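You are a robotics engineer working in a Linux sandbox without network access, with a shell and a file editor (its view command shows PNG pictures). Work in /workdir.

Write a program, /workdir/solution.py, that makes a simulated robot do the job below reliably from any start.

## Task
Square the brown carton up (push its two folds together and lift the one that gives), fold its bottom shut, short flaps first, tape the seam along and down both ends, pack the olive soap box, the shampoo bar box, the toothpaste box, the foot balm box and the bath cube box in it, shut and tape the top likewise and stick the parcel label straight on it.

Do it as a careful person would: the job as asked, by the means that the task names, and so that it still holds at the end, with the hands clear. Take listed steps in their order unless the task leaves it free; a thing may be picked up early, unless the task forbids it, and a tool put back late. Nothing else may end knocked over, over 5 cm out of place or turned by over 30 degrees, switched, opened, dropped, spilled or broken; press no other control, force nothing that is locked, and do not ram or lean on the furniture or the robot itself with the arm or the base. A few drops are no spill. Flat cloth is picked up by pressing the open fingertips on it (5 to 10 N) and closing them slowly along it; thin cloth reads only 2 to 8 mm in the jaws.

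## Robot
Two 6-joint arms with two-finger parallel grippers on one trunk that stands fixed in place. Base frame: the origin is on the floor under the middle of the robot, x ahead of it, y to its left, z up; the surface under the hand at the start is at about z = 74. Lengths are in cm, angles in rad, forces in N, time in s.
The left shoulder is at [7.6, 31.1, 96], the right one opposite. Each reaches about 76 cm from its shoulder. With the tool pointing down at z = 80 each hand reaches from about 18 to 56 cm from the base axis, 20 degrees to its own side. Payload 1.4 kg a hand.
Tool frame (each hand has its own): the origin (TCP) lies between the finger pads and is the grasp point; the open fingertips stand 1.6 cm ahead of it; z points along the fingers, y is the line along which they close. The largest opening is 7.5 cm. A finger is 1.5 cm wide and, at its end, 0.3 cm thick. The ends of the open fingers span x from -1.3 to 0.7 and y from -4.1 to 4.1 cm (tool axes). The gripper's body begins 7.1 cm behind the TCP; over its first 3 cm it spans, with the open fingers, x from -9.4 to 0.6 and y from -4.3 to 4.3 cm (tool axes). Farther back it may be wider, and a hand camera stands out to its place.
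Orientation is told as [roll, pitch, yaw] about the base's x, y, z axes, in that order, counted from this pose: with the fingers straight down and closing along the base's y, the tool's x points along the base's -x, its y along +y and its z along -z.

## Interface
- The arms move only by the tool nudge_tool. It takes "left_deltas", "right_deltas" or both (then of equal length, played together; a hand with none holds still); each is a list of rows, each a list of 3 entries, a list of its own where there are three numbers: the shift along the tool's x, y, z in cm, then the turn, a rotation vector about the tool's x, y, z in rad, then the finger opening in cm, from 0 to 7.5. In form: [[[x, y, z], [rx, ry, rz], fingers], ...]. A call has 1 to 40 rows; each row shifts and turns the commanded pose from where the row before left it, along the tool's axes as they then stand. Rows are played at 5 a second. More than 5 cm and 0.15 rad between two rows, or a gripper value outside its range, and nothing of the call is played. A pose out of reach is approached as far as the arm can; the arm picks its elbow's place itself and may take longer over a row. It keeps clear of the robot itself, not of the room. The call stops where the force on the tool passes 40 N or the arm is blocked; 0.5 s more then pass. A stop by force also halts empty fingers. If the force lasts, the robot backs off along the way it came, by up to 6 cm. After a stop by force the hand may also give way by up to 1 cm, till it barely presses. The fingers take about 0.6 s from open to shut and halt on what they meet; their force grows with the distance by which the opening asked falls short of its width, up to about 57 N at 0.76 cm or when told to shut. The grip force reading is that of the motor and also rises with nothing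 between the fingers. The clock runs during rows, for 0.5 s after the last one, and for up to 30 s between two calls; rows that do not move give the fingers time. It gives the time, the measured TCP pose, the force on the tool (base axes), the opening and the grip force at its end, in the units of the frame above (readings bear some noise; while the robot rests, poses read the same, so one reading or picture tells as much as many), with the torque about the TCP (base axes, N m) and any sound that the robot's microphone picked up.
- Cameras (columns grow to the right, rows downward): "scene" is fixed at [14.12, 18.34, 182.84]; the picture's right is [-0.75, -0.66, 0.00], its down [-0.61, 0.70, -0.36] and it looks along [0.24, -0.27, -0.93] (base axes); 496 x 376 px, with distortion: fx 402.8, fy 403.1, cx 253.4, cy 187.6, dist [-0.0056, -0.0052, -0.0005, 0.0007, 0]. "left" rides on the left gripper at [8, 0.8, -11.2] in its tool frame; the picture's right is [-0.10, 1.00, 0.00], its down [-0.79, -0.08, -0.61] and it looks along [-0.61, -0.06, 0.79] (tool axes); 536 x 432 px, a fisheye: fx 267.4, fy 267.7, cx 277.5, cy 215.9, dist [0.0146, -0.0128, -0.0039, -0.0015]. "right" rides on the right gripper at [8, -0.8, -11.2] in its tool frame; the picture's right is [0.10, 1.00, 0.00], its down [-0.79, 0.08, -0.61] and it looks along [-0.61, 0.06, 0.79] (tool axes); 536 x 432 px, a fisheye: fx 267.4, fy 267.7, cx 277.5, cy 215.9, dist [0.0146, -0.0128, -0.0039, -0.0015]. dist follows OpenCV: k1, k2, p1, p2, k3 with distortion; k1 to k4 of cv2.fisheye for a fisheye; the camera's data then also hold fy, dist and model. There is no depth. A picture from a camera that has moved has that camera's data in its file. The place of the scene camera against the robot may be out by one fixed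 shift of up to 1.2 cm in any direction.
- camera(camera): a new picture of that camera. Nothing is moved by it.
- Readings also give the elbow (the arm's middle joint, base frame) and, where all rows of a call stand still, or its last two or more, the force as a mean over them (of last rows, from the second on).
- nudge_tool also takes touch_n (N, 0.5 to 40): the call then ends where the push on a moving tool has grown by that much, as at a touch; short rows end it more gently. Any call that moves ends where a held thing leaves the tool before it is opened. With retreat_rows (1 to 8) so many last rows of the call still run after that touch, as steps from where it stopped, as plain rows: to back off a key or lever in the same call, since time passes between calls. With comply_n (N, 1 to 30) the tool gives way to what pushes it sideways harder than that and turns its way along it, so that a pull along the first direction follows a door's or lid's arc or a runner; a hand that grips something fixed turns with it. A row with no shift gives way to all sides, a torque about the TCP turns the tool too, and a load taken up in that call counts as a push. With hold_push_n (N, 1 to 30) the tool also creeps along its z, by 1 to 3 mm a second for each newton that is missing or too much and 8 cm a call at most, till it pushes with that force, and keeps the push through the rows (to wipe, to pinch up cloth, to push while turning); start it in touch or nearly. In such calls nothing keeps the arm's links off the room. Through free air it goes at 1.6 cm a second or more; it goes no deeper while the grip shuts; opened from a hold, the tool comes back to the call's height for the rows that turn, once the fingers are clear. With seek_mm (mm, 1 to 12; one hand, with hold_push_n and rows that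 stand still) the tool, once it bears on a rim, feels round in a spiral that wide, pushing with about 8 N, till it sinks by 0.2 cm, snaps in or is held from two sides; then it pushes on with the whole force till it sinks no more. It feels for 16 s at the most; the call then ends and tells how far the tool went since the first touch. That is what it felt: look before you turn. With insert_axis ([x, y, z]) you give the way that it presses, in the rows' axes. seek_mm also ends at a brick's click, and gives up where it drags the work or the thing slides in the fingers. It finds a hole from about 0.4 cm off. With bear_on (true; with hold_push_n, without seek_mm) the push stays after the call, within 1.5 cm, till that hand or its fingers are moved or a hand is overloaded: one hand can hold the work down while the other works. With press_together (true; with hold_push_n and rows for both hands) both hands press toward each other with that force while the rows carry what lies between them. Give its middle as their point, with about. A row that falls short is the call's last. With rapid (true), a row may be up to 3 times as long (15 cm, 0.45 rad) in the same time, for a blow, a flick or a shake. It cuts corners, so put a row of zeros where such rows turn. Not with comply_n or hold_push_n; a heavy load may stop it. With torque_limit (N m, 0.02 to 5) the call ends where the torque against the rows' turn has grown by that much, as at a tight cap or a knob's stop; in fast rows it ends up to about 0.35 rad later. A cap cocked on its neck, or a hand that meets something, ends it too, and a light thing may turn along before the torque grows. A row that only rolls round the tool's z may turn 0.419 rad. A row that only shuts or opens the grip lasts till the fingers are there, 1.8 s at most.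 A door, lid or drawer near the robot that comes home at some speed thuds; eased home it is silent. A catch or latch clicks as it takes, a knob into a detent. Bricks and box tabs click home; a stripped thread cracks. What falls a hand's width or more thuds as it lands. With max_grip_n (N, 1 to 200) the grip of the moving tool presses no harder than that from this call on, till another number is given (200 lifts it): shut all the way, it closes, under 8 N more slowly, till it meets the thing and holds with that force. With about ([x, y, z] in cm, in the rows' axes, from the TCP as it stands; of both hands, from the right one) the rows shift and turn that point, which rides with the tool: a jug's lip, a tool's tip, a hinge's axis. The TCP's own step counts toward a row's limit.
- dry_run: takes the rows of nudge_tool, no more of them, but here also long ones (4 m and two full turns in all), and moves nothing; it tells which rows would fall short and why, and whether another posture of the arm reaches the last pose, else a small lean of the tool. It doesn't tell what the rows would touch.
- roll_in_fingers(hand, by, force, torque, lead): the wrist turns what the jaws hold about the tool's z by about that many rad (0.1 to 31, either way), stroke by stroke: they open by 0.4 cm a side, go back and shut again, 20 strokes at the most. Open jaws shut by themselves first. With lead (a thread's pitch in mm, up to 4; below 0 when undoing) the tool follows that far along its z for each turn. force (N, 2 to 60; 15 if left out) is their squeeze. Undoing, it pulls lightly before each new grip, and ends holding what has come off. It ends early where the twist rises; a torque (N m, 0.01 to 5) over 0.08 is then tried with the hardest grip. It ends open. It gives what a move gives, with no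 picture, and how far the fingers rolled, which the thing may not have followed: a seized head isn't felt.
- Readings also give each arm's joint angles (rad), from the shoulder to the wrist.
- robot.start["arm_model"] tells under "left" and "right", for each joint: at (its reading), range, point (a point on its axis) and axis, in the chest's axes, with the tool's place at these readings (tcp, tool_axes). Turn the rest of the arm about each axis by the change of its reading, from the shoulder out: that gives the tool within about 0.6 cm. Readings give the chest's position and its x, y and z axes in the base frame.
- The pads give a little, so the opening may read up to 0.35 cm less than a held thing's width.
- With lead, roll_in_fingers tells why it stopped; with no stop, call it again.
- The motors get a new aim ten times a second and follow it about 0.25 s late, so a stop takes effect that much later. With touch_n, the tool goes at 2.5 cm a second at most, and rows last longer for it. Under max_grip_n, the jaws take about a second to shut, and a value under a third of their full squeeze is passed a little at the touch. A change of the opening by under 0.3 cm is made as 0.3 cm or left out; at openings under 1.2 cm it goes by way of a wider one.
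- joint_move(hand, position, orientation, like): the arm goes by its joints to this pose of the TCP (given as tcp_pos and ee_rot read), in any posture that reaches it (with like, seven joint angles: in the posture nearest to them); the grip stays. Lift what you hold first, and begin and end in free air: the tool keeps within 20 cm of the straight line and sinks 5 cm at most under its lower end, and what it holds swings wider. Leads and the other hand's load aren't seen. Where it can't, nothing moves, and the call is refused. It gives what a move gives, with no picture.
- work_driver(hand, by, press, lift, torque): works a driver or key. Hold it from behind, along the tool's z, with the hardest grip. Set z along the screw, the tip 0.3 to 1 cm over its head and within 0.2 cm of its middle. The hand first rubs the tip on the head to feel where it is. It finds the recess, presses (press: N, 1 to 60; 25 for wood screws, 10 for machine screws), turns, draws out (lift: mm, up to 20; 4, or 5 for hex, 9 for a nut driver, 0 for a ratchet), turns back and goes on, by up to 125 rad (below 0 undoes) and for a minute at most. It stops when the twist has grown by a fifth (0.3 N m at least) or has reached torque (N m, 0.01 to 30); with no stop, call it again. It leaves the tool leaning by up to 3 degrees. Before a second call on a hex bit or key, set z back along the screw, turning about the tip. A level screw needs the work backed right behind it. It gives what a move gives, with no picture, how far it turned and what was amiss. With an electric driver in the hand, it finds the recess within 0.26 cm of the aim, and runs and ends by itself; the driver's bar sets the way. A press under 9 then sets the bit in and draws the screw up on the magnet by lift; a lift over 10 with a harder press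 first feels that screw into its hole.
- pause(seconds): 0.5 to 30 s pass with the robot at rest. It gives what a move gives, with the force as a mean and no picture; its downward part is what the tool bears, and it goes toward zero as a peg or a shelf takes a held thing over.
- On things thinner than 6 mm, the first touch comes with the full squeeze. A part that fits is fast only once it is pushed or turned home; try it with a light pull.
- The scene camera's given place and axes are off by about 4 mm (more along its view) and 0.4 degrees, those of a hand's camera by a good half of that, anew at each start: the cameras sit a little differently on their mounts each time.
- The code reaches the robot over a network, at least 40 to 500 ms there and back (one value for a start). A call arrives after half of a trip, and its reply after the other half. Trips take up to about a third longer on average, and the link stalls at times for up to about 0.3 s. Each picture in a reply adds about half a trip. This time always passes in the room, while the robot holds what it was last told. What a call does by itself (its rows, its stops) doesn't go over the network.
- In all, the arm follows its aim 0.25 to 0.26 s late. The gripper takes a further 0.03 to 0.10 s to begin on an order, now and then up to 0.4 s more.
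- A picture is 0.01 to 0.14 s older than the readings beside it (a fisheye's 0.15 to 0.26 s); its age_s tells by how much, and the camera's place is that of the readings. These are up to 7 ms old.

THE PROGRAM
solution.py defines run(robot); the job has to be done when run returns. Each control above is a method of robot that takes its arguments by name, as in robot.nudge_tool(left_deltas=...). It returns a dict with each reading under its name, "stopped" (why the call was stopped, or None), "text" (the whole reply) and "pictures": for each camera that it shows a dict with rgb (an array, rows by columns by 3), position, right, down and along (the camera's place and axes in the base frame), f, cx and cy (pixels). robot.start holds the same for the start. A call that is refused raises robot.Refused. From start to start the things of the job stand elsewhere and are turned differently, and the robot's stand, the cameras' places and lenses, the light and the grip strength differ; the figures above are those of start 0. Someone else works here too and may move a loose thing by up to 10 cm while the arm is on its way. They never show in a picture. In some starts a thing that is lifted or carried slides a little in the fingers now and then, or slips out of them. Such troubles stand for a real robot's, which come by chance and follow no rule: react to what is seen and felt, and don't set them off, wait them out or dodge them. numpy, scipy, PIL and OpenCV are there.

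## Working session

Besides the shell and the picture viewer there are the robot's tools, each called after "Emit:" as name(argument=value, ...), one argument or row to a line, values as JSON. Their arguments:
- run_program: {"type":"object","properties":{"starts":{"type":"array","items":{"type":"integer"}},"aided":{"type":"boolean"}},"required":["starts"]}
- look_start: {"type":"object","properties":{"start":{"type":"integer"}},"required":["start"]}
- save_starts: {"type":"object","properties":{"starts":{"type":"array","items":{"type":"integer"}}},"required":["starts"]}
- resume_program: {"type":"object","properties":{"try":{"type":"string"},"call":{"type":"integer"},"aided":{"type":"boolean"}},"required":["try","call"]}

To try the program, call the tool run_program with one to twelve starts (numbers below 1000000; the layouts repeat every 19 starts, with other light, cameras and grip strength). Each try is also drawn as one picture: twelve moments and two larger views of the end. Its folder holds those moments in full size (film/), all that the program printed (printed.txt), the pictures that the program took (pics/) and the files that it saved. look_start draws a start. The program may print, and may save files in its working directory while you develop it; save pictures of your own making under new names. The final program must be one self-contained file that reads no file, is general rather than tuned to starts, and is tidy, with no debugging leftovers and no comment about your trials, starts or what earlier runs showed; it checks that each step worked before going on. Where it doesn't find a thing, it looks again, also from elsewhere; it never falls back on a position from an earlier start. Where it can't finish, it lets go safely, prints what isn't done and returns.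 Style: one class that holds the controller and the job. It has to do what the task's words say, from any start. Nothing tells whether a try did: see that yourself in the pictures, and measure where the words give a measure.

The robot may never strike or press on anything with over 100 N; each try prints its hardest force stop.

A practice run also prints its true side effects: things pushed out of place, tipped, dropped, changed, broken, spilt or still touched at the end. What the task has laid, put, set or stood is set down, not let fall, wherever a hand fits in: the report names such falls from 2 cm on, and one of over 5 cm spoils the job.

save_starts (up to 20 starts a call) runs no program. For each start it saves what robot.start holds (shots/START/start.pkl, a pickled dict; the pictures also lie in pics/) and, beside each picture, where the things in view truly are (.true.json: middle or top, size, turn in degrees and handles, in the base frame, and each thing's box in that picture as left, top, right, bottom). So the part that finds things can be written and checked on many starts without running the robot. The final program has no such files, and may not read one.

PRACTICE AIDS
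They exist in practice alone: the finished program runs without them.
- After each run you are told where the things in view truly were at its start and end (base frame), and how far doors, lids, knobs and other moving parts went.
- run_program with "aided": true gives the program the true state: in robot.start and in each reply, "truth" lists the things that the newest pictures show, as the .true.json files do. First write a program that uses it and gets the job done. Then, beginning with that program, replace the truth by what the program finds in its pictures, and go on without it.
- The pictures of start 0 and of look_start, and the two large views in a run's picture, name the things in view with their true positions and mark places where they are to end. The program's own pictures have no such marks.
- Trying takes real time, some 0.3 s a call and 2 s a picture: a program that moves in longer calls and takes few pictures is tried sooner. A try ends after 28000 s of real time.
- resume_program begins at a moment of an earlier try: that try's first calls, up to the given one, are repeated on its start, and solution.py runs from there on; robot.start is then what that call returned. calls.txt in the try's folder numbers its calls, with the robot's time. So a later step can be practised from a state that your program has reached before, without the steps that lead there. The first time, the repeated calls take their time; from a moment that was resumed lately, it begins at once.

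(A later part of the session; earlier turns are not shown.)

```bash
cd /workdir; cat src/i_gun.py
```

```text
    # ---------------------------------------------------------------- the tape gun

    @staticmethod
    def gun_aim(centre, R, lean=18, side=1, gap=0.0):
        """The tool at the gun's handle, leaning toward its nose; for taping, with the camera on that side (1)."""
        hold = leaning(AHEAD, lean, side * AHEAD)
        return Aim(centre + R @ GUN_GRIP, R @ hold, gap, None, hold.T @ (GUN_ROLLER - GUN_GRIP))

    def at_gun(self, pose, grip, *heights, gap=0.0, roll=0):
        """The aims at and over the gun as it lies there, with the tool rolled so far round its handle."""
        aims = [self.gun_aim(np.array([*pose[:2], 76.9 + z]), turned(UP, pose[2]), *grip, gap) for z in heights]
        return [aim._replace(R=turned(heading(pose[2]), roll) @ aim.R) for aim in aims]

    def take_gun(self, grip=(18, 1), lift=8, roll=0):
        self.travel(right=self.at_gun(self.poses["gun"], grip, 8, gap=6.0, roll=roll), rest=2)
        self.confirm("gun", "right")
        if self.gun_home is None:
            self.gun_home = self.poses["gun"]
        self.move(right=self.at_gun(self.poses["gun"], grip, 4, 0, gap=6.0, roll=roll), step=2.0)
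        self.come_down("right")
        self.fingers("right", 3.2, rest=1, max_grip_n=200)
        self.fingers("right", 0.0)
        self.dbg("gun", "right")  #dbg
        if not 1.8 < self.opening("right") < 2.6 + abs(roll) / 30:
            raise Trouble("the tape gun's handle is not in the fingers")
        hold = self.gun_aim(np.zeros(3), np.eye(3), *grip)
        balls = np.column_stack([(GUN_BALLS[:, :3] - hold.p) @ hold.R, GUN_BALLS[:, 3]])
        self.held["right"] = Load(balls, (np.array([1.0, 0.0, -0.3]) - hold.p) @ hold.R, 4.5)
        self.carrying["right"] = "gun", grip
        del self.blocks["gun"]
        self.move(right=self.at_gun(self.poses["gun"], grip, lift, roll=roll), step=2.0)

    def lay_gun(self, pose, lift=7):
        over, near, down = self.at_gun(pose, self.carrying["right"][1], lift, 1.5, 0)
        self.travel(right=over)
        self.move(right=near, step=2.0)
        self.move(right=down._replace(push=-5.5 * UP), step=0.5)
        self.held["right"] = self.carrying["right"] = None
        self.move(right=down)
        self.fingers("right", 6.0)
        self.set_pose("gun", pose)
        self.move(right=self.shifted("right", 8 * UP))
        self.dbg_thing("gun", pose)  #dbg

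    def shift_gun(self, goal):
        """Lays the gun there by whichever grip serves both places, or turned only halfway where none does."""
        start = self.poses["gun"]
        halfway = np.array([*goal[:2], goal[2] + wrapped(start[2] - goal[2]) / 2])

        def plan(_, pose, hold):
            lean, side, roll = hold
            return [*self.at_gun(start, (lean, side), 8, 0, gap=6.0, roll=roll),
                    *self.at_gun(pose, (lean, side), 8 + abs(roll) / 8, 0, gap=6.0)]

        holds = choices(graded(range(-40, 51, 10), 20, 40), graded((-1, 1)), graded((-35, -20, 0, 20, 35), 0, 12))
        below = [*self.blocks["gun"], level_block(*start[:2], TABLE, (80, 80, 0))]
        holds = [(cost, hold) for cost, hold in holds if body_gap(plan("right", goal, hold)[1], below) > 0]
        poses = [(0, goal)] + [(3, halfway)] * bool(self.room(outline(moved(bulk_of("gun"), *halfway)), ("gun",)) > 0.5)
        pose, (*grip, roll) = self.choose(["right"], plan, choices(poses, holds), "move the tape gun",
                                          ignore=("gun", "table", *CARTON))[1]
        self.take_gun(grip, 4 + abs(roll) / 8, roll)
        self.lay_gun(pose, 4 + abs(roll) / 8)

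    def ready_gun(self):
        """Sees to it that the gun lies out of the way, and such that the hand can take it for taping."""
        def fits(pose, slack):
            points, aims = outline(moved(bulk_of("gun"), *pose)[::2], 4.0), self.at_gun(pose, (18, 1), 8, 0, gap=6.0)
            return (self.rate("right", aims, ("gun", "table", *CARTON))[0] > 0.02 + 0.06 * slack
                    and min(block_distance(site, points).min() for site in sites) > 2 * slack
                    and self.room(points, ("gun",)) > 3 * slack - 1
                    and (not slack or self.table_margin([pose[:2]]) > min(margin, 6)))

        home = self.poses["gun"] if self.gun_home is None else self.gun_home
        sites = [level_block(*self.site("flat")[0], TABLE, (36, 52, 20))]
        if self.carton.shear < 10:
            sites += self.flat_sweep(self.flat_place(("gun", *BOXES)))
        margin = self.table_margin([home[:2]])
        changes = choices(graded(range(-12, 13, 3), 0, 10), graded(range(-21, 10, 3), 0, 10), graded(range(0, 71, 5), 0, 40))
        for _ in range(2):
            if fits(self.poses["gun"], 0):
                return
            pose = next((home + change for slack in (1, 0.4) for _, change in changes if fits(home + change, slack)), None)
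            if pose is None:
                raise Trouble("there is no room for the tape gun")
            self.shift_gun(pose)

    def return_gun(self):
        """Lays the gun back where it was."""
        for _ in range(4):
            self.locate("gun")
            off = self.poses["gun"] - self.gun_home
            if np.hypot(*off[:2]) < 2.0 and abs(wrapped(off[2])) < 12:
                return
            self.shift_gun(self.gun_home)
        raise Trouble("the tape gun does not come to lie where it was")
```

```bash
cd /workdir; awk '/^== fold1/,/^== tape1/' runs/108_start357/log.txt | cut -c1-220 | head -70
```

```text
== fold1 call 199 t=586
   cpu 116
   find[202h] gun 0.72/0.78/(0.5) (4 -57 -54) err (-0.3 -1.1 -0.3)
   !! near right -0.6 robot in travel<take_gun<tape_shut
   find[204h] gun 0.00/0.95/(0.9) (3 -56 -54) err (-0.6 -1.0 -0.5)
   !! near right -2.2 robot in take_gun<tape_shut<attempt
!! TROUBLE tape1 206 a move fell short: right hand out of reach, approached as far as the arm can: row 1 (row 1: the arm would meet the robot's body; short by 0.9 cm and 0.0 rad) | None | play < play < move < take_gun
Trouble: a move fell short: right hand out of reach, approached as far as the arm can: row 1 (row 1: the arm would meet the robot's body; short by 0.9 cm and 0.0 rad).
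   !! near right -1.0 robot in fingers<withdraw<attempt
      top 1 (0.65 0.00)
   SEE[210] (40.0 -6.6 87.1) yaw -33 sh 91 fl (102 54 88 53) agree 0.98 sup 0.89 (1.20 1.03 1.15 1.17 1.18 1.18 1.16) | err (0.2 -0.1) yaw 0.1 sh 0.0  [35.4, -13.4, 87.1] | exp (-0.0 -0.0) -0 -0
   find[210s] gun 0.00/1.00/(-0.0) (4 -56 -53) err (-0.3 -0.5 1.0)
   find[212h] gun 0.71/0.77/(0.5) (4 -57 -54) err (-0.3 -1.1 -0.3)
   find[212s] olive s 0.00/0.95/(0.0) (67 17 -13) err (0.6 0.0 0.0)
   find[212s] shampoo 0.00/0.85/(0.0) (60 24 83) err (0.5 -0.0 0.1)
   find[212s] toothpa 0.00/1.00/(0.0) (67 9 160) err (0.4 -0.0 -0.5)
   find[212s] foot ba 0.00/0.93/(0.0) (67 -0 153) err (0.6 -0.1 -0.3)
   find[212s] bath cu 0.00/0.95/(0.0) (53 20 138) err (0.6 -0.0 1.1)
   find[216h] gun 0.73/0.82/(0.5) (4 -57 -54) err (-0.3 -1.1 -0.4)
   !! near right -0.6 robot in travel<take_gun<tape_shut
   find[218h] gun 0.00/0.95/(0.9) (3 -56 -54) err (-0.5 -1.0 -0.4)
   !! near right -2.2 robot in take_gun<tape_shut<attempt
!! TROUBLE tape1 220 a move fell short: right hand out of reach, approached as far as the arm can: row 1 (row 1: the arm would meet the robot's body; short by 0.7 cm and 0.0 rad) | None | play < play < move < take_gun
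Trouble: a move fell short: right hand out of reach, approached as far as the arm can: row 1 (row 1: the arm would meet the robot's body; short by 0.7 cm and 0.0 rad).
   !! near right -1.0 robot in fingers<withdraw<attempt
      top 1 (0.63 0.00)
   SEE[224] (40.0 -6.6 87.1) yaw -33 sh 91 fl (104 53 88 53) agree 0.98 sup 0.88 (1.20 1.04 1.13 1.17 1.17 1.18 1.17) | err (0.2 -0.1) yaw 0.1 sh 0.0  [35.4, -13.4, 87.1] | exp (-0.0 0.0) 0 -0
   find[224s] gun 0.00/1.00/(-0.0) (4 -56 -52) err (-0.3 -0.6 2.1)
   find[226h] gun 0.71/0.79/(0.4) (4 -57 -54) err (-0.3 -1.2 -0.3)
   find[226s] olive s 0.00/0.95/(0.0) (67 17 -13) err (0.6 0.0 0.0)
   find[226s] shampoo 0.00/0.85/(0.0) (60 24 83) err (0.5 -0.0 -0.5)
   find[226s] toothpa 0.00/1.00/(0.0) (67 9 160) err (0.4 -0.0 -0.5)
   find[226s] foot ba 0.00/0.94/(-0.0) (67 -0 152) err (0.6 -0.1 -0.6)
   find[226s] bath cu 0.00/0.95/(0.0) (53 20 138) err (0.6 -0.0 1.1)
   find[230h] gun 0.72/0.82/(0.5) (4 -57 -54) err (-0.3 -1.1 -0.3)
   !! near right -0.6 robot in travel<take_gun<tape_shut
   find[232h] gun 0.00/0.95/(0.9) (3 -56 -54) err (-0.5 -0.9 -0.4)
   !! near right -2.2 robot in take_gun<tape_shut<attempt
!! TROUBLE tape1 234 a move fell short: right hand out of reach, approached as far as the arm can: row 1 (row 1: the arm would meet the robot's body; short by 0.8 cm and 0.0 rad) | None | play < play < move < take_gun
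Trouble: a move fell short: right hand out of reach, approached as far as the arm can: row 1 (row 1: the arm would meet the robot's body; short by 0.8 cm and 0.0 rad).
   !! near right -0.9 robot in fingers<withdraw<attempt
      top 1 (0.63 0.00)
   SEE[238] (40.0 -6.6 87.1) yaw -33 sh 91 fl (102 53 88 53) agree 0.98 sup 0.88 (1.20 1.04 1.13 1.17 1.18 1.18 1.18) | err (0.2 -0.1) yaw 0.1 sh 0.0  [35.4, -13.4, 87.1] | exp (0.0 -0.0) -0 0
   find[238s] gun 0.00/1.00/(-0.0) (4 -56 -52) err (-0.3 -0.6 2.2)
   find[240h] gun 0.71/0.76/(0.5) (4 -57 -54) err (-0.3 -1.1 -0.4)
   find[240s] olive s 0.00/0.95/(0.0) (67 17 -13) err (0.6 0.0 -0.0)
   find[240s] shampoo 0.00/0.85/(0.0) (60 24 83) err (0.5 -0.0 -0.3)
   find[240s] toothpa 0.00/1.00/(0.0) (67 9 160) err (0.4 -0.0 -0.5)
   find[240s] foot ba 0.00/0.93/(-0.0) (67 -0 152) err (0.6 -0.1 -0.7)
   find[240s] bath cu 0.00/0.95/(0.0) (53 20 138) err (0.6 -0.0 1.1)
   find[244h] gun 0.73/0.78/(0.5) (4 -57 -54) err (-0.3 -1.1 -0.3)
   !! near right -0.6 robot in travel<take_gun<tape_shut
   find[246h] gun 0.00/0.95/(0.9) (3 -56 -54) err (-0.5 -1.0 -0.5)
   !! near right -2.2 robot in take_gun<tape_shut<attempt
!! TROUBLE tape1 248 a move fell short: right hand out of reach, approached as far as the arm can: row 1 (row 1: the arm would meet the robot's body; short by 0.8 cm and 0.0 rad) | None | play < play < move < take_gun
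Trouble: a move fell short: right hand out of reach, approached as far as the arm can: row 1 (row 1: the arm would meet the robot's body; short by 0.8 cm and 0.0 rad).
   !! near right -1.0 robot in fingers<withdraw<attempt
   !! near right 0.4 robot in back_off<withdraw<attempt
      top 1 (0.64 0.00)
   SEE[252] (40.0 -6.5 87.1) yaw -33 sh 91 fl (102 54 88 53) agree 0.98 sup 0.89 (1.20 1.04 1.14 1.17 1.17 1.18 1.18) | err (0.2 -0.1) yaw 0.1 sh 0.0  [35.4, -13.4, 87.1] | exp (0.0 -0.0) 0 0
   find[252s] gun 0.00/1.00/(-0.0) (4 -56 -52) err (-0.3 -0.6 1.8)
   find[254h] gun 0.71/0.78/(0.5) (4 -57 -54) err (-0.3 -1.1 -0.3)
   find[254s] olive s 0.00/0.95/(0.0) (67 17 -13) err (0.6 0.0 -0.0)
   find[254s] shampoo 0.00/0.85/(0.0) (60 24 83) err (0.5 -0.0 -0.4)
   find[254s] toothpa 0.00/1.00/(0.0) (67 9 160) err (0.4 -0.0 -0.5)
   find[254s] foot ba 0.00/0.94/(-0.0) (67 -0 153) err (0.6 -0.1 -0.4)
   find[254s] bath cu 0.00/0.95/(0.0) (53 20 138) err (0.6 -0.0 1.2)
   find[258h] gun 0.72/0.79/(0.5) (4 -57 -54) err (-0.3 -1.2 -0.3)
   !! near right -0.6 robot in travel<take_gun<tape_shut
   find[260h] gun 0.00/0.95/(0.9) (3 -56 -54) err (-0.6 -1.0 -0.5)
```

```bash
cd /workdir; cat src/a_head.py
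```

```text
"""Makes up a flat carton, tapes its bottom, packs five boxes, tapes its top and labels it."""
import contextlib
import functools
import itertools
import re
from collections import namedtuple

import cv2
import numpy as np
from scipy import ndimage
from scipy.optimize import least_squares, minimize
from scipy.spatial.transform import Rotation

# ---- the robot (cm, N, rad; angles whose names end in _deg or that go to `turned` are degrees) ----
UP = np.array([0.0, 0.0, 1.0])
AHEAD = np.array([1.0, 0.0, 0.0])
SIDE = {"left": 1.0, "right": -1.0}
OTHER = {"left": "right", "right": "left"}
TOOL_DOWN = np.diag([-1.0, 1.0, -1.0])
LIMITS = np.array([[-2.58, 3.01], [-1.53, 2.05], [0.04, 3.05], [-1.53, 1.53], [0.04, 3.10], [-2.05, 2.05]])
STIFFNESS = np.array([80.0, 80.0, 80.0, 10.0, 10.0, 10.0]) * 100  # N cm / rad
MOST_LEAD = 11.0  # how far a command may lie beyond the tool before the arm counts as blocked
PARKED = np.array([-1.25, -0.1, 1.5, 1.35, 1.57, 0.0])
WORKING = np.array([0.0, 0.5, 1.7, 0.8, 1.57, 0.0])
SHOULDERS = {hand: np.array([6.0, 30.0 * side, 96.0]) for hand, side in SIDE.items()}
TIP = np.array([-0.25, 0.0, 1.6])  # between the fingertips, tool axes
CAMERA = np.array([8.0, 0.0, -11.2])
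TABLE = 74.0

# An arm: which side it is on, its shoulder, its true less its read joint angles, and how far its camera sits from
# its given place (tool axes).
Arm = namedtuple("Arm", "side shoulder offsets eye")
AS_READ = {hand: Arm(side, SHOULDERS[hand], np.zeros(6), np.zeros(3)) for hand, side in SIDE.items()}
# A tool pose with the finger opening, and the force that the tool is to put on things at its point `at`.
Aim = namedtuple("Aim", "p R gap push at", defaults=(None,) * 5)
Block = namedtuple("Block", "centre R half")
Load = namedtuple("Load", "balls centre weight")
# The carton: the middle of its walls; axes along its length, its width and up to the flaps that are next to be shut;
# the angle between its walls; whether the other end is shut; how far the next flaps are bent in, side by side.
Tube = namedtuple("Tube", "centre R shear shut flaps")
PLATE = Block(np.array([5.0, 0.0, 83.5]), np.eye(3), np.array([10.5, 40.5, 5.5]))  # on which the arms stand
BODY = [Block(np.array(centre, float), np.eye(3), np.array(half, float)) for centre, half in  # which the arms keep off
        (((0, 0, 80), (16, 40, 10)), ((0, 0, 83), (17, 43.4, 3.8)), ((-5, 0, 140), (7, 5, 50)))]

# The postures (spin, forward, sideways) in which a hand's camera looks at the flat carton, where, and from how far.
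SIGHTINGS = ((180, 0, 0, 0, 0, 28), (120, 0, -25, 5, 6, 25), (90, 15, 0, -4, -4, 30), (90, 45, 25, 6, 0, 26),
             (150, 30, 25, 8, -4, 26), (180, -15, 0, 6, 10, 24), (210, 30, -25, 8, 12, 26), (270, 45, -25, 3, -3, 27),
             (270, 15, 0, -5, 6, 30), (240, 0, 25, 0, 0, 26), (180, 15, 0, 12, 20, 32))

# ---- the things ----
LONG, WIDE, FLAP, CARD = 11.5, 8.0, 8.0, 0.35  # the carton's half length and half width inside, a flap, the card
HINGE = (4.7, 5.1)  # the creases of the short and the long flaps, from the middle of the walls
CARTON = ("carton", "walls", "short flaps", "long flaps")
BOXES = {"olive soap box": (8.2, 5.4, 3.0), "shampoo bar box": (5.8, 5.6, 3.0), "toothpaste box": (12.5, 3.6, 3.0),
         "foot balm box": (5.2, 5.0, 3.6), "bath cube box": (8.5, 4.6, 3.2)}
# Where the boxes go, in this order: how far toward the carton's left end, on which side of its middle, the inner
# edge's distance from that, how far the box leans when it is let go, and on how high a box it lies.
PLACES = {"shampoo bar box": (-7.3, 1, 1.0, 24, 0), "foot balm box": (-7.5, -1, 0.7, 14, 0),
          "olive soap box": (0.7, 1, 1.1, 22, 0), "bath cube box": (0.6, -1, 0.7, 12, 0),
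          "toothpaste box": (-3.7, 1, 1.6, 12, 3.0)}
# How far from the left shoulder each box may lie for the grip with which it is packed.
REACHES = {"bath cube box": 56, "olive soap box": 58, "toothpaste box": 66, "foot balm box": 68, "shampoo bar box": 68}
GUN_GRIP = np.array([-5.6, -1.66, -0.3])  # in the gun's axes: x to its nose, y to its roll, z off its side plate
GUN_ROLLER = np.array([14.15, -4.8, 0.0])
GUN_BALLS = np.array([(x, -1.66, 0, 1.8) for x in (-14, -11.5, -9)] + [(14.15, -4.8, z, 1.2) for z in (-1.7, 0, 1.7)]
                     + [(3.7 + 2.6 * np.cos(a), 1.05 + 2.6 * np.sin(a), 0, 2.8) for a in np.arange(6) * np.pi / 3]
                     + [(10.5, -3.3, z, 1.6) for z in (-1.4, 1.4)])
# Where the carton lies or stands, and its yaw: to be squared up, for its short flaps, for the tape, to be packed.
SITES = {"flat": (44.5, -11.0, -98), "fold": (41.0, -4.0, -90), "tape": (39.7, -7.0, -33), "pack": (40.0, 0.0, -41)}
SITE = [Block(np.array([x, y, TABLE]), Rotation.from_euler("z", yaw, degrees=True).as_matrix(), np.array([*half, 10.0]))
        for x, y, yaw, half in ((0, -33, 0, (50, 50)), (0, -44, 0, (61, 50)), (50, 6, 45, (7.8, 7.8)))]  # kept free for that
HANDY = np.array([42.0, 25.0, TABLE])  # where the left hand takes a box with ease
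LABEL = (11.4, 7.6, 0.02)


class Trouble(Exception):
    """A step that could not be done."""


class NoWay(Trouble):
    """A step for which the arms have no posture; nothing has been moved."""


def unit(v):
    v = np.asarray(v, float)
    return v / np.linalg.norm(v, axis=-1, keepdims=True)


def turned(axis, degrees):
    return cv2.Rodrigues(unit(axis) * np.radians(degrees))[0]


def rotvec(R):
    return Rotation.from_matrix(R).as_rotvec()


def heading(degrees):
    return np.array([np.cos(np.radians(degrees)), np.sin(np.radians(degrees)), 0.0])


def bearing(v):
    return float(np.degrees(np.arctan2(v[1], v[0])))


def wrapped(degrees, period=360.0):
    return (degrees + period / 2) % period - period / 2


def frame(z, x):
    """Axes with this z, and x as near the given one as can be."""
    z = unit(z)
    x = unit(np.asarray(x, float) - np.dot(x, z) * z)
    return np.column_stack([x, np.cross(z, x), z])


def leaning(toward, degrees, x):
    """Axes of a tool that points down, but by so many degrees toward a level direction."""
    return frame(unit(toward) * np.sin(np.radians(degrees)) - UP * np.cos(np.radians(degrees)), x)


def tilted(spin, forward, sideways, ahead=AHEAD):
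    """Axes of a tool with its x spun from a level direction, that points so far along it and to the left of it."""
    down = frame(-UP, turned(UP, spin) @ ahead)
    return turned(ahead, sideways) @ turned(np.cross(ahead, UP), forward) @ down


def blended(a, b, t):
    return a @ cv2.Rodrigues(rotvec(a.T @ b) * t)[0]


def graded(values, best=0.0, per=np.inf):
    """Values to choose from, each with a cost that grows away from the best."""
    return [(abs(value - best) / per, value) for value in values]


def choices(*lists):
    return sorted(((sum(cost for cost, _ in pick), tuple(value for _, value in pick))
                   for pick in itertools.product(*lists)), key=lambda choice: choice[0])


FLAP_POSTURES = choices(graded(range(90, 271, 15), 180, 300), graded(range(0, 51, 10), 40, 50),
                        graded(range(-45, 46, 15), 0, 60))


def fingertip(point, R, gap=None, push=None, at=TIP):
    """The aim that puts the tool's point `at` on `point`."""
    return Aim(np.asarray(point, float) - R @ at, R, gap, push, at)


def dot(a, b):
    return np.sum(a * b, axis=-1)


def inverse_kinematics(arm, p, R):
    """Joint angles for tool poses, and how far they are from any limit (below zero: out of reach)."""
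    s, x, z = arm.side, R[..., 0], R[..., 2]
    w = p - 4.4 * x - 16.62 * z - arm.shoulder
    swing = np.arctan2(w[..., 1], w[..., 0])
    out = np.stack([np.cos(swing), np.sin(swing), 0 * swing], -1)
    pitch = (np.arctan2(dot(z, out), z[..., 2]) + np.pi / 2) % (2 * np.pi) - np.pi / 2
    r = dot(w, out) - 2.0 - 7.4 * np.sin(pitch)
    h = w[..., 2] - 7.4 * np.cos(pitch)
    upper, fore, crank = 26.4, np.hypot(6.0, 24.5), np.arctan2(6.0, 24.5)
    span = np.hypot(r, h)
    bend = np.arccos(np.clip((span ** 2 - upper ** 2 - fore ** 2) / (2 * upper * fore), -1, 1))
    shoulder = np.arctan2(r, h) - np.arctan2(fore * np.sin(bend), upper + fore * np.cos(bend))
    across = np.cos(pitch)[..., None] * out - np.sin(pitch)[..., None] * UP
    q = np.stack([-s * swing, shoulder, bend + crank, pitch - shoulder - bend - crank,
                  np.arccos(np.clip(-s * dot(z, np.cross(UP, out)), -1, 1)),
                  -s * np.arctan2(dot(np.cross(across, x), z), dot(across, x))], -1) - arm.offsets
    stretch = np.minimum((upper + fore - span) / 10, 0.64 * (q[..., 2] - crank) * np.abs(q[..., 2] - crank))
    stops = np.minimum(q - LIMITS[:, 0], LIMITS[:, 1] - q).min(-1)
    return q, np.minimum.reduce([stops, stretch, np.sin(q[..., 4]) - 0.12])


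def chain(arm, q):
    """Points and axes of the six joints, and the tool's pose, for joint angles."""
    s, q = arm.side, (q + arm.offsets)[..., None]
    swing = -s * q[..., 0, :]
    out = np.concatenate([np.cos(swing), np.sin(swing), 0 * swing], -1)
    side = np.cross(UP, out)

    def along(angle):
        return np.sin(angle) * out + np.cos(angle) * UP

    fore = q[..., 1, :] + q[..., 2, :]
    pitch = fore + q[..., 3, :]
    base = arm.shoulder + 0 * out
    shoulder = base + 2 * out
    elbow = shoulder + 26.4 * along(q[..., 1, :])
    knuckle = elbow + 24.5 * along(fore) - 6 * along(fore + np.pi / 2)
    wrist = knuckle + 7.4 * along(pitch)
    across = along(pitch + np.pi / 2)
    z = -s * np.cos(q[..., 4, :]) * side + np.sin(q[..., 4, :]) * along(pitch)
    x = np.cos(q[..., 5, :]) * across - s * np.sin(q[..., 5, :]) * np.cross(z, across)
    points = np.stack([base, shoulder, elbow, knuckle, wrist, wrist], -2)
    axes = np.stack([-s * UP + 0 * out, side, side, side, -s * across, -s * z], -2)
    return points, axes, wrist + 4.4 * x + 16.62 * z, np.stack([x, np.cross(z, x), z], -1)


def joint_torques(arm, q, point, force):
    points, axes = chain(arm, q)[:2]
    return np.cross(axes, point - points) @ force


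def hand_balls(gap):
    """The gripper with its camera as balls (x, y, z, radius) in tool axes."""
    balls = [(-4.4, 0, z, 3.0) for z in (-11.5, -14.5, -17.5)]
    balls += [(x, y, -8.0, 1.6) for x in (-7.9, -5.6, -3.2, -0.9) for y in (-3.3, -1.1, 1.1, 3.3)]
    balls += [(9.0, 0, -11.7, 1.8), (6.5, 0, -12.5, 1.2), (4.0, 0, -13.0, 1.5), (1.2, 0, -13.5, 1.9)]
    for z, back, thick in ((1.3, -1.1, 0.4), (0.2, -1.9, 0.7), (-1.0, -3.0, 1.0), (-2.4, -4.3, 1.5),
                           (-4.0, -5.9, 2.3), (-5.6, -8.6, 3.0)):
        r = thick / 2
        for x in np.linspace(back + r, 0.6 - r, 2 if z > 0 else 3):
            balls += [(x, side * (gap / 2 + r), z, r) for side in (-1, 1)]
    return np.array(balls)


def arm_balls(arm, q, tool):
    """Centres and radii of balls that cover an arm and what is given in its tool axes."""
    points, axes, p, R = chain(arm, q)
    shoulder, elbow, knuckle, wrist = (points[..., k, :] for k in (1, 2, 3, 4))
    outward = arm.side * axes[..., 4, :]
    crank = np.cross(unit(knuckle - elbow), axes[..., 2, :])
    links = [(shoulder + (elbow - shoulder) * t, 4.5) for t in (0.4, 0.6, 0.8, 1.0)]
    links += [(elbow + (knuckle - elbow) * t + crank * 5 * (1 - t), 4.0) for t in (0.15, 0.35, 0.55, 0.7, 0.85, 1.0)]
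    links += [(wrist, 3.7), (wrist + 4.0 * outward, 3.9), (wrist + 7.0 * outward, 3.9)]
    centres = np.concatenate([np.stack([c for c, _ in links], -2),
                              p[..., None, :] + tool[:, :3] @ np.swapaxes(R, -1, -2)], -2)
    return centres, np.concatenate([[r for _, r in links], tool[:, 3]])


def block_distance(block, points):
    beyond = np.abs((points - block.centre) @ block.R) - block.half
    return np.linalg.norm(np.maximum(beyond, 0), axis=-1) + np.minimum(beyond.max(-1), 0)


def body_gap(aim, blocks):
    """How far the gripper's body keeps from these blocks."""
    balls = hand_balls(aim.gap)
    balls = balls[balls[:, 2] < -6]
    return min((block_distance(block, aim.p + balls[:, :3] @ aim.R.T) - balls[:, 3]).min() for block in blocks)


def side_of(tube, k):
    """The middle of a wall's upper crease, and the way out of the wall. Sides 0 and 2 are the carton's ends."""
    slant = heading(tube.shear)
    sign = 1 if k < 2 else -1
    out = sign * (np.array([0.0, 1.0, 0.0]) if k % 2 else np.cross(slant, UP))
    middle = sign * (WIDE * slant if k % 2 else LONG * AHEAD) + out * CARD / 2
    return tube.centre + tube.R @ (middle + HINGE[k % 2] * UP), tube.R @ out


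def flap_of(tube, k, bent=None, end=1):
    """A flap at the upper end (1) or the lower one (-1)."""
    crease, out = side_of(tube, k)
    axis = end * tube.R[:, 2]
    R = turned(np.cross(out, axis), tube.flaps[k] if bent is None else bent) @ frame(axis, out)
    crease = crease + (1 - end) * HINGE[k % 2] * axis
    return Block(crease + R[:, 2] * FLAP / 2, R, np.array([CARD / 2, (WIDE, LONG)[k % 2] - CARD, FLAP / 2]))


def panels(tube):
    """The four walls, the four lower flaps and the four upper ones."""
    walls = [Block(crease - HINGE[k % 2] * tube.R[:, 2], frame(tube.R[:, 2], out),
                   np.array([CARD / 2, (WIDE, LONG)[k % 2], HINGE[k % 2]]))
             for k, (crease, out) in enumerate(side_of(tube, k) for k in range(4))]
    return walls + [flap_of(tube, k, 90 * tube.shut, -1) for k in range(4)] + [flap_of(tube, k) for k in range(4)]


def corners(blocks):
    signs = np.array(list(itertools.product((-1, 1), repeat=3)))
    return np.vstack([block.centre + (signs * block.half) @ block.R.T for block in blocks])


def on_table(tube, lift=0.0):
    return tube._replace(centre=tube.centre + (TABLE + lift - corners(panels(tube))[:, 2].min()) * UP)


def tumbled(tube):
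    """The other ways in which a carton can rest when it has rolled over its long edges."""
    ways = [on_table(tube._replace(R=turned(tube.R[:, 0], angle) @ tube.R)) for angle in (90, 180, 270)]
    return [way for way in ways if tube.shut or way.R[2, 2] > -0.5]


def part_shut(tube):
    """A standing carton with its upper flaps at each stage of being shut."""
    first, second = (bent if 50 < bent < 105 else 90 for bent in tube.flaps[::2])
    stages = [(0, 0, 0, 0), (first, 0, second, 0), (90, 50, 90, 0), (90, 0, 90, 50), (90, 50, 90, 50), (90, 90, 90, 90)]
    return [on_table(tube._replace(flaps=flaps)) for flaps in stages]


def outline(blocks, step=2.0):
    """Points along all edges of these blocks."""
    points = []
    for block in blocks:
        for axis in range(3):
            line = np.linspace(-1, 1, int(2 * block.half[axis] / step) + 2)
            grid = np.meshgrid(*(line if k == axis else (-1, 1) for k in range(3)))
            points.append(block.centre + (np.stack(grid, -1).reshape(-1, 3) * block.half) @ block.R.T)
    return np.vstack(points)
```

```bash
cd /workdir; cat src/c_motion.py
```

```text
class CartonPacker:
    """The controller of the two arms, and the job."""

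    def __init__(self, robot):
        self.robot = robot
        self.last = robot.start
        self.random = np.random.default_rng(1)
        self.held, self.carrying = dict.fromkeys(SIDE), dict.fromkeys(SIDE)
        self.arms = dict(AS_READ)
        self.aim, self.sent = {hand: Aim(gap=self.opening(hand)) for hand in SIDE}, {}
        for hand in SIDE:
            self.take_up(hand)
            self.sent[hand] = self.command(hand, self.aim[hand])
        self.blocks, self.scene_shift, self.body_margin = {}, np.zeros(3), 0.0
        self.carton = self.table = self.spots = self.gun_home = None
        self.poses, self.sizes, self.parked, self.packed = {}, dict(BOXES), dict.fromkeys(SIDE, PARKED), []
        self.tries, self.creased, self.roller_offset, self.roller_trim = 0, False, 0.0, 0.0

    # ---------------------------------------------------------------- moving the arms

    def read_joints(self, hand):
        R = Rotation.from_euler("xyz", self.last[hand + "_ee_rot"]).as_matrix() @ TOOL_DOWN
        return inverse_kinematics(AS_READ[hand], np.array(self.last[hand + "_tcp_pos"], float), R)[0]

    def pose(self, hand):
        """The tool's pose, as far as it is known."""
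        return chain(self.arms[hand], self.read_joints(hand))[2:]

    def point(self, hand, at=TIP):
        p, R = self.pose(hand)
        return p + R @ at

    def opening(self, hand):
        return float(self.last[hand + "_finger_gap"])

    def take_up(self, hand):
        """Goes on from where the hand stands."""
        self.aim[hand] = Aim(*self.pose(hand), self.aim[hand].gap, np.zeros(3), TIP)

    def start_afresh(self, hand):
        """Sets the robot's own commanded pose, which a stop leaves unknown, to where the hand stands."""
        self.take_up(hand)
        self.sent[hand] = p, R = self.command(hand, self.aim[hand])
        with contextlib.suppress(self.robot.Refused):
            self.robot.joint_move(hand=hand, position=p.tolist(), like=self.last[hand + "_joint angles"],
                                  orientation=Rotation.from_matrix(R @ TOOL_DOWN.T).as_euler("xyz").tolist())

    def command(self, hand, aim):
        """The pose to ask for, so that the soft joints give the aim under its push and the held weight."""
        arm, load, torque = self.arms[hand], self.held[hand], np.zeros(6)
        q = inverse_kinematics(arm, aim.p, aim.R)[0]
        if aim.push is not None and np.any(aim.push):
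            torque += joint_torques(arm, q, aim.p + aim.R @ (TIP if aim.at is None else aim.at), aim.push)
        if load:
            torque += joint_torques(arm, q, aim.p + aim.R @ load.centre, load.weight * UP)
        if torque.any():
            torque *= min(1.0, MOST_LEAD / max(np.linalg.norm(chain(arm, q + torque / STIFFNESS)[2] - aim.p), 1.0))
        return chain(AS_READ[hand], q + torque / STIFFNESS)[2:]

    def felt(self, hand, at=TIP):
        """The force that the tool puts on things at its point `at`, from how far the joints have given."""
        arm, load, q, (p, R) = self.arms[hand], self.held[hand], self.read_joints(hand), self.pose(hand)
        torque = (inverse_kinematics(AS_READ[hand], *self.sent[hand])[0] - q) * STIFFNESS
        if load:
            torque -= joint_torques(arm, q, p + R @ load.centre, load.weight * UP)
        trust = 1 / np.array([50.0, 50.0, 50.0, 8.0, 8.0, 8.0])
        levers = joint_torques(arm, q, p + R @ at, np.eye(3))
        return np.linalg.lstsq(levers * trust[:, None], torque * trust, rcond=None)[0]

    def completed(self, hand, path):
        """The path from the present aim on, with what each aim leaves open filled in."""
        full = [self.aim[hand]]
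        for aim in [path] if isinstance(path, Aim) else path:
            before = full[-1]
            full.append(Aim(before.p if aim.p is None else np.asarray(aim.p, float),
                            before.R if aim.R is None else aim.R,
                            before.gap if aim.gap is None else aim.gap,
                            np.zeros(3) if aim.push is None else np.asarray(aim.push, float),
                            before.at if aim.at is None else aim.at))
        return full

    @staticmethod
    def between(a, b, t):
        R = blended(a.R, b.R, t)
        point = (1 - t) * (a.p + a.R @ b.at) + t * (b.p + b.R @ b.at)
        return Aim(point - R @ b.at, R, b.gap, (1 - t) * a.push + t * b.push, b.at)

    def move(self, left=None, right=None, step=3.0, turn=0.11, rest=0, **options):
        """Takes one hand or both through their aims, leg by leg together."""
        paths = {hand: self.completed(hand, path) for hand, path in (("left", left), ("right", right))
                 if path is not None}
        legs = max(len(path) for path in paths.values()) - 1
        counts = np.ones(legs, int)
        for hand, path in paths.items():
            path += [path[-1]] * (legs + 1 - len(path))
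            poses = [self.sent[hand]] + [self.command(hand, aim) for aim in path[1:]]
            for k, (a, b) in enumerate(zip(poses, poses[1:])):
                size = max(np.linalg.norm(b[0] - a[0]) / step, np.linalg.norm(rotvec(a[1].T @ b[1])) / turn)
                counts[k] = max(counts[k], int(np.ceil(size - 1e-6)))
        rows = {}
        for hand, path in paths.items():
            aims = [self.between(a, b, (k + 1) / n) for a, b, n in zip(path, path[1:], counts) for k in range(n)]
            rows[hand] = [(aim, self.command(hand, aim)) for aim in aims + [aims[-1]] * rest]
            if min(self.reach(hand, *zip(*(pose for _, pose in rows[hand]))), self.solved(hand, aims)[1].min()) < -0.005:
                raise Trouble(f"the {hand} arm does not reach far enough")
        for first in range(0, int(counts.sum()) + rest, 40):
            if self.play({hand: r[first:first + 40] for hand, r in rows.items()}, options):
                return False
        return True

    def play(self, rows, options):
        """One call of the robot. Tells whether it ended early."""
        deltas = {}
        for hand, steps in rows.items():
            p, R = self.sent[hand]
            deltas[hand + "_deltas"] = []
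            for aim, (next_p, next_R) in steps:
                shift, twist = R.T @ (next_p - p), rotvec(R.T @ next_R)
                shift *= min(1.0, 4.95 / max(np.linalg.norm(shift), 1e-9))
                twist *= min(1.0, 0.149 / max(np.linalg.norm(twist), 1e-9))
                deltas[hand + "_deltas"].append([shift.tolist(), twist.tolist(), min(float(aim.gap), 7.5)])
                p, R = p + R @ shift, R @ Rotation.from_rotvec(twist).as_matrix()
            self.aim[hand], self.sent[hand] = steps[-1][0], (p, R)
        self.last = self.robot.nudge_tool(**deltas, **options)
        short, stop = re.search(r".*out of reach.*", self.last["text"]), self.last["stopped"] or ""
        lost = [(hand, self.carrying[hand][0]) for hand in SIDE if self.carrying[hand] and f"({hand} hand): the held" in stop]
        for hand, _ in lost:
            self.held[hand] = self.carrying[hand] = None
        self.body_margin += 0.7 * bool(short and "body" in short.group())
        for hand in SIDE if stop else rows if short else ():
            self.start_afresh(hand)
        if lost or short:
            raise Trouble(f"the {lost[0][1]} has slipped out of the fingers" if lost else "a move fell short: " + short.group())
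        return bool(stop)

    def wait(self, seconds):
        self.last = self.robot.pause(seconds=seconds)

    def fingers(self, hand, gap, rest=3, **options):
        self.move(**{hand: self.aim[hand]._replace(gap=gap)}, rest=rest, **options)

    def come_down(self, hand):
        """Makes up for the height that the joints' friction has left a hand short of its aim."""
        high = self.pose(hand)[0][2] - self.aim[hand].p[2]
        if high > 0.6:
            with contextlib.suppress(Trouble):
                self.move(**{hand: self.shifted(hand, -min(high, 1.5) * UP)})
            print("      came down", F([high, self.pose(hand)[0][2] - self.aim[hand].p[2] - min(high, 1.5)], 2))  #dbg

    def shifted(self, hand, by, gap=None):
        """The present aim, shifted and without its push."""
        return Aim(self.aim[hand].p + by, self.aim[hand].R, gap)

    # ---------------------------------------------------------------- keeping clear of things

    def tool_balls(self, hand, gap=None):
        load = self.held[hand]
        if load:
            return np.vstack([hand_balls(self.opening(hand)), load.balls])
        return hand_balls(self.aim[hand].gap if gap is None else gap)

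    @contextlib.contextmanager
    def unloaded(self, hand):
        """For planning how to set down what a hand holds."""
        load, self.held[hand] = self.held[hand], None
        try:
            yield
        finally:
            self.held[hand] = load

    def solved(self, hand, aims):
        """The joint angles for these aims, and how far they are from any limit."""
        return inverse_kinematics(self.arms[hand], np.array([aim.p for aim in aims]), np.array([aim.R for aim in aims]))

    @staticmethod
    def reach(hand, places, axes):
        """How far from any limit these commands keep."""
        return inverse_kinematics(AS_READ[hand], np.array(places), np.array(axes))[1].min()

    def joints(self, hand):
        return self.solved(hand, [self.aim[hand]])[0][0]

    def arms_apart(self, hand, q, other_q, gap=None, other_gap=None):
        mine, my_radii = arm_balls(self.arms[hand], q, self.tool_balls(hand, gap))
        its, its_radii = arm_balls(self.arms[OTHER[hand]], other_q, self.tool_balls(OTHER[hand], other_gap))
        squares = (dot(mine, mine)[..., :, None] + dot(its, its)[..., None, :]
                   - 2 * mine @ np.swapaxes(its, -1, -2))
        return (np.sqrt(np.maximum(squares, 0)) - my_radii[:, None] - its_radii).min((-1, -2)) - 1.5

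    def clearance(self, hand, q, gap=None, ignore=()):
        """The least distance of the arm at these joint angles from the table, the things and the robot."""
        tool = self.tool_balls(hand, gap)
        (centres, radii), read = arm_balls(self.arms[hand], q, tool), arm_balls(AS_READ[hand], q, tool)[0]
        distance = np.minimum.reduce([block_distance(block, read) for block in BODY]) - self.body_margin
        if "table" not in ignore:
            distance = np.minimum(distance, centres[..., 2] - TABLE)
        for name, blocks in self.blocks.items():
            if name not in ignore:
                for block in blocks:
                    distance = np.minimum(distance, block_distance(block, centres))
        least = (distance - radii).min(-1)
        own = np.linalg.norm(read[..., 13:, None, :] - read[..., None, :8, :], axis=-1)
        least = np.minimum(least, (own - radii[13:, None] - radii[:8]).min((-1, -2)) + 1.0)
        least = np.minimum(least, (np.linalg.norm(read[..., 10:, :] - SHOULDERS[hand], axis=-1) - radii[10:]).min(-1) - 7.0)
        if "arm" not in ignore:
            least = np.minimum(least, self.arms_apart(hand, q, self.joints(OTHER[hand]), gap))
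        return least

    def rate(self, hand, aims, ignore=(), gap=None):
        """How well the arm reaches all these aims (rad), and how clear it keeps there (cm)."""
        q, margins = self.solved(hand, aims)
        reach = margins.min()
        if len(q) > 1 and np.abs(np.diff(q[:, 3:], axis=0)).max() > 2.0:
            reach = -1.0
        if reach < 0.02:
            return reach, -99.0
        if any(aim.push is not None for aim in aims):
            reach = min(reach, self.reach(hand, *zip(*(self.command(hand, aim) for aim in aims))))
        return reach, self.clearance(hand, q, aims[0].gap if gap is None else gap, ignore).min()

    def ranked(self, hand, plan, options, ignore=(), need=0.3, enough=2.5, count=1):
        """The options whose aims, as `plan` gives them, cost least, are well reached and keep clear."""
        found = []
        for cost, option in options:
            if len(found) == count and -cost <= found[-1][0]:
                break
            aims = plan(hand, *option)
            reach, clear = self.rate(hand, aims, ignore)
            if reach > 0.03 and clear >= need:
                found.append((-cost - 4 * max(0.25 - reach, 0) - 0.5 * max(enough - clear, 0), option, aims))
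                found = sorted(found, key=lambda f: -f[0])[:count]
        return found

    def choose(self, hands, plan, options, what, **rules):
        """The best hand and option."""
        found = [(score, hand, option) for hand in hands
                 for score, option, _ in self.ranked(hand, plan, options, **rules)]
        if not found:
            raise NoWay(f"there is no way to {what}")
        print("   choose", what, re.sub(r"np.float64.([-0-9]+(.[0-9]{1,2})?)[0-9]*.", r"\1", str(found)))  #dbg
        return max(found, key=lambda f: f[0])[1:]

    def choose_pair(self, plan, options, what, ignore=(), count=12, **rules):
        """An option for each hand, such that the arms keep apart while they go through them together."""
        options = options if isinstance(options, dict) else dict.fromkeys(SIDE, options)
        found = {hand: [(score, option, self.solved(hand, aims)[0], aims[0].gap) for score, option, aims in
                        self.ranked(hand, plan, options[hand], (*ignore, "arm"), count=count, **rules)] for hand in SIDE}
        best, best_score = None, -np.inf
        for left, right in itertools.product(found["left"], found["right"]):
            if left[0] + right[0] > best_score:
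                apart = self.arms_apart("left", left[2], right[2], left[3], right[3]).min()
                score = left[0] + right[0] - 0.5 * max(2.0 - apart, 0)
                if apart > 0 and score > best_score:
                    best, best_score = {"left": left[1], "right": right[1]}, score
        if not best:
            raise NoWay(f"there is no way to {what}")
        print("   pair", what, round(best_score, 2), best, [F(self.rate(h, plan(h, *best[h]), (*ignore, "arm")), 2) for h in SIDE])  #dbg
        return best

    def route(self, hand, goal, gap, ignore):
        """Joint angles of a free way from where the arm is to the goal."""
        start = self.joints(hand)
        at_ends = self.clearance(hand, np.array([start, goal]), gap, ignore)

        def line(a, b):
            return np.linspace(a, b, int(np.abs(b - a).max() / 0.04) + 2)

        def spare(q):
            off = np.abs(q[:, None] - np.array([start, goal])).max(-1)
            return self.clearance(hand, q, gap, ignore) - np.minimum(3.0, (at_ends - 0.3 + 4 * off).min(-1))

        def free(a, b):
            return spare(line(a, b)).min() >= 0

        straight = line(start, goal)
        arch = np.abs(np.sin(np.linspace(0, np.pi, len(straight))))[:, None] ** 0.6 * [0, -1, 0, 0, 0, 0]
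        ways = [way for way in (straight + rise * min(len(straight) / 15, 1) * arch for rise in (0, 0.14, 0.3))
                if spare(way).min() >= 0 and way[:, 1].min() > LIMITS[1, 0]]
        if ways:
            return max(ways, key=lambda way: np.minimum(spare(way), 4.0).mean())
        usual = np.array([[-1.6, -0.9, 0.3, -9, 0.3, -9], [1.3, 1.2, 2.4, 9, 2.8, 9], start, goal])
        low = np.maximum(LIMITS[:, 0] + 0.05, usual.min(0))
        high = np.minimum(LIMITS[:, 1] - 0.05, usual.max(0) + 0.15)
        trees = [[(start, None)], [(goal, None)]]
        for k in range(1500):
            tree, facing = trees[k % 2], trees[1 - k % 2]
            target = self.random.uniform(low, high)
            if k % 4 < 2:
                near = tree[self.random.integers(len(tree))][0]
                target = np.clip(near + self.random.normal([0, -0.25, -0.1, 0.1, 0, 0], 0.25), low, high)
            parent = min(tree, key=lambda node: np.linalg.norm(node[0] - target))
            q = parent[0] + (target - parent[0]) * min(1.0, 0.7 / np.linalg.norm(target - parent[0]))
            if not free(parent[0], q):
                continue
            tree.append((q, parent))
            across = min(facing, key=lambda node: np.linalg.norm(node[0] - q))
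            if free(q, across[0]):
                halves = []
                for node in (tree[-1], across)[::1 if k % 2 == 0 else -1]:
                    halves.append([])
                    while node:
                        halves[-1].append(node[0])
                        node = node[1]
                way = np.vstack([line(a, b)[:-1] for a, b in itertools.pairwise(halves[0][::-1] + halves[1])] + [goal])
                for _ in range(30):
                    a, b = sorted(self.random.integers(len(way), size=2))
                    if b > a + 2 and free(way[a], way[b]):
                        way = np.vstack([way[:a], line(way[a], way[b]), way[b + 1:]])
                return way
        raise Trouble(f"the {hand} arm finds no free way")

    def paced(self, hand, way, count=None):
        """So many joint angles along a way, a row each, that the tool goes evenly and slows down at the end."""
        p, R = chain(self.arms[hand], way)[2:]
        turns = np.linalg.norm(rotvec(np.swapaxes(R[:-1], 1, 2) @ R[1:]), axis=1)
        sizes = np.maximum.reduce([np.linalg.norm(np.diff(p, axis=0), axis=1) / 3.8, turns / 0.125,
                                   np.abs(np.diff(way, axis=0)).max(1) / 0.2])
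        gone = np.concatenate([[0], np.cumsum(sizes + 1e-6)])
        steps = np.cumsum([*np.ones(max((count or int(gone[-1]) + 3) - 3, 0)), 0.6, 0.3, 0.1])
        marks = gone[-1] * steps / steps[-1]
        return np.column_stack([np.interp(marks, gone, angles) for angles in way.T])

    def travel(self, left=None, right=None, ignore=(), rest=0):
        """Takes one hand or both through free air to their aims."""
        aims = {hand: self.completed(hand, aim)[-1] for hand, aim in (("left", left), ("right", right))
                if aim is not None}
        goals = {}
        for hand, aim in aims.items():
            goals[hand], margin = inverse_kinematics(self.arms[hand], aim.p, aim.R)
            if margin < 0:
                raise Trouble(f"the {hand} arm does not reach far enough")
        gaps = {hand: max(aim.gap, self.aim[hand].gap) for hand, aim in aims.items()}
        both = len(aims) == 2
        ways = {hand: self.route(hand, goals[hand], gaps[hand], tuple(ignore) + ("arm",) * both) for hand in aims}
        count = max(len(self.paced(hand, way)) for hand, way in ways.items())
        ways = {hand: self.paced(hand, way, count) for hand, way in ways.items()}
        if both:
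            apart = self.arms_apart("left", ways["left"], ways["right"])
            if apart.min() < min(3.0, apart[0] - 0.3, apart[-1] - 0.3):
                order = sorted(aims, key=lambda h: -self.arms_apart(h, goals[h], self.joints(OTHER[h])))
                for hand in order:
                    self.travel(**{hand: aims[hand]}, ignore=ignore, rest=rest)
                return
        paths = {hand: [Aim(p, R, aims[hand].gap, None, np.zeros(3)) for p, R in zip(*chain(self.arms[hand], way)[2:])]
                 for hand, way in ways.items()}
        if not self.move(**paths, step=4.9, turn=0.148, rest=rest):
            nearly = all(np.abs(self.joints(hand) - goals[hand]).max() < 0.2 for hand in aims)
            if not (nearly and self.move(**aims, step=1.0, turn=0.04, rest=rest)):
                raise Trouble("an arm met something on its way")

    def is_parked(self, hand):
        return np.abs(self.joints(hand) - self.parked[hand]).max() < 0.1

    def park(self, *hands):
        away = [hand for hand in hands or SIDE if not self.is_parked(hand)]
        if away:
            self.travel(**{hand: Aim(*chain(self.arms[hand], self.parked[hand])[2:]) for hand in away})
        for hand in away:
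            if np.linalg.norm(self.pose(hand)[0] - self.aim[hand].p) > 2.5:
                self.wait(1)
                print("!! RESYNC", hand, F(self.pose(hand)[0] - self.aim[hand].p))  #dbg
                self.start_afresh(hand)
```

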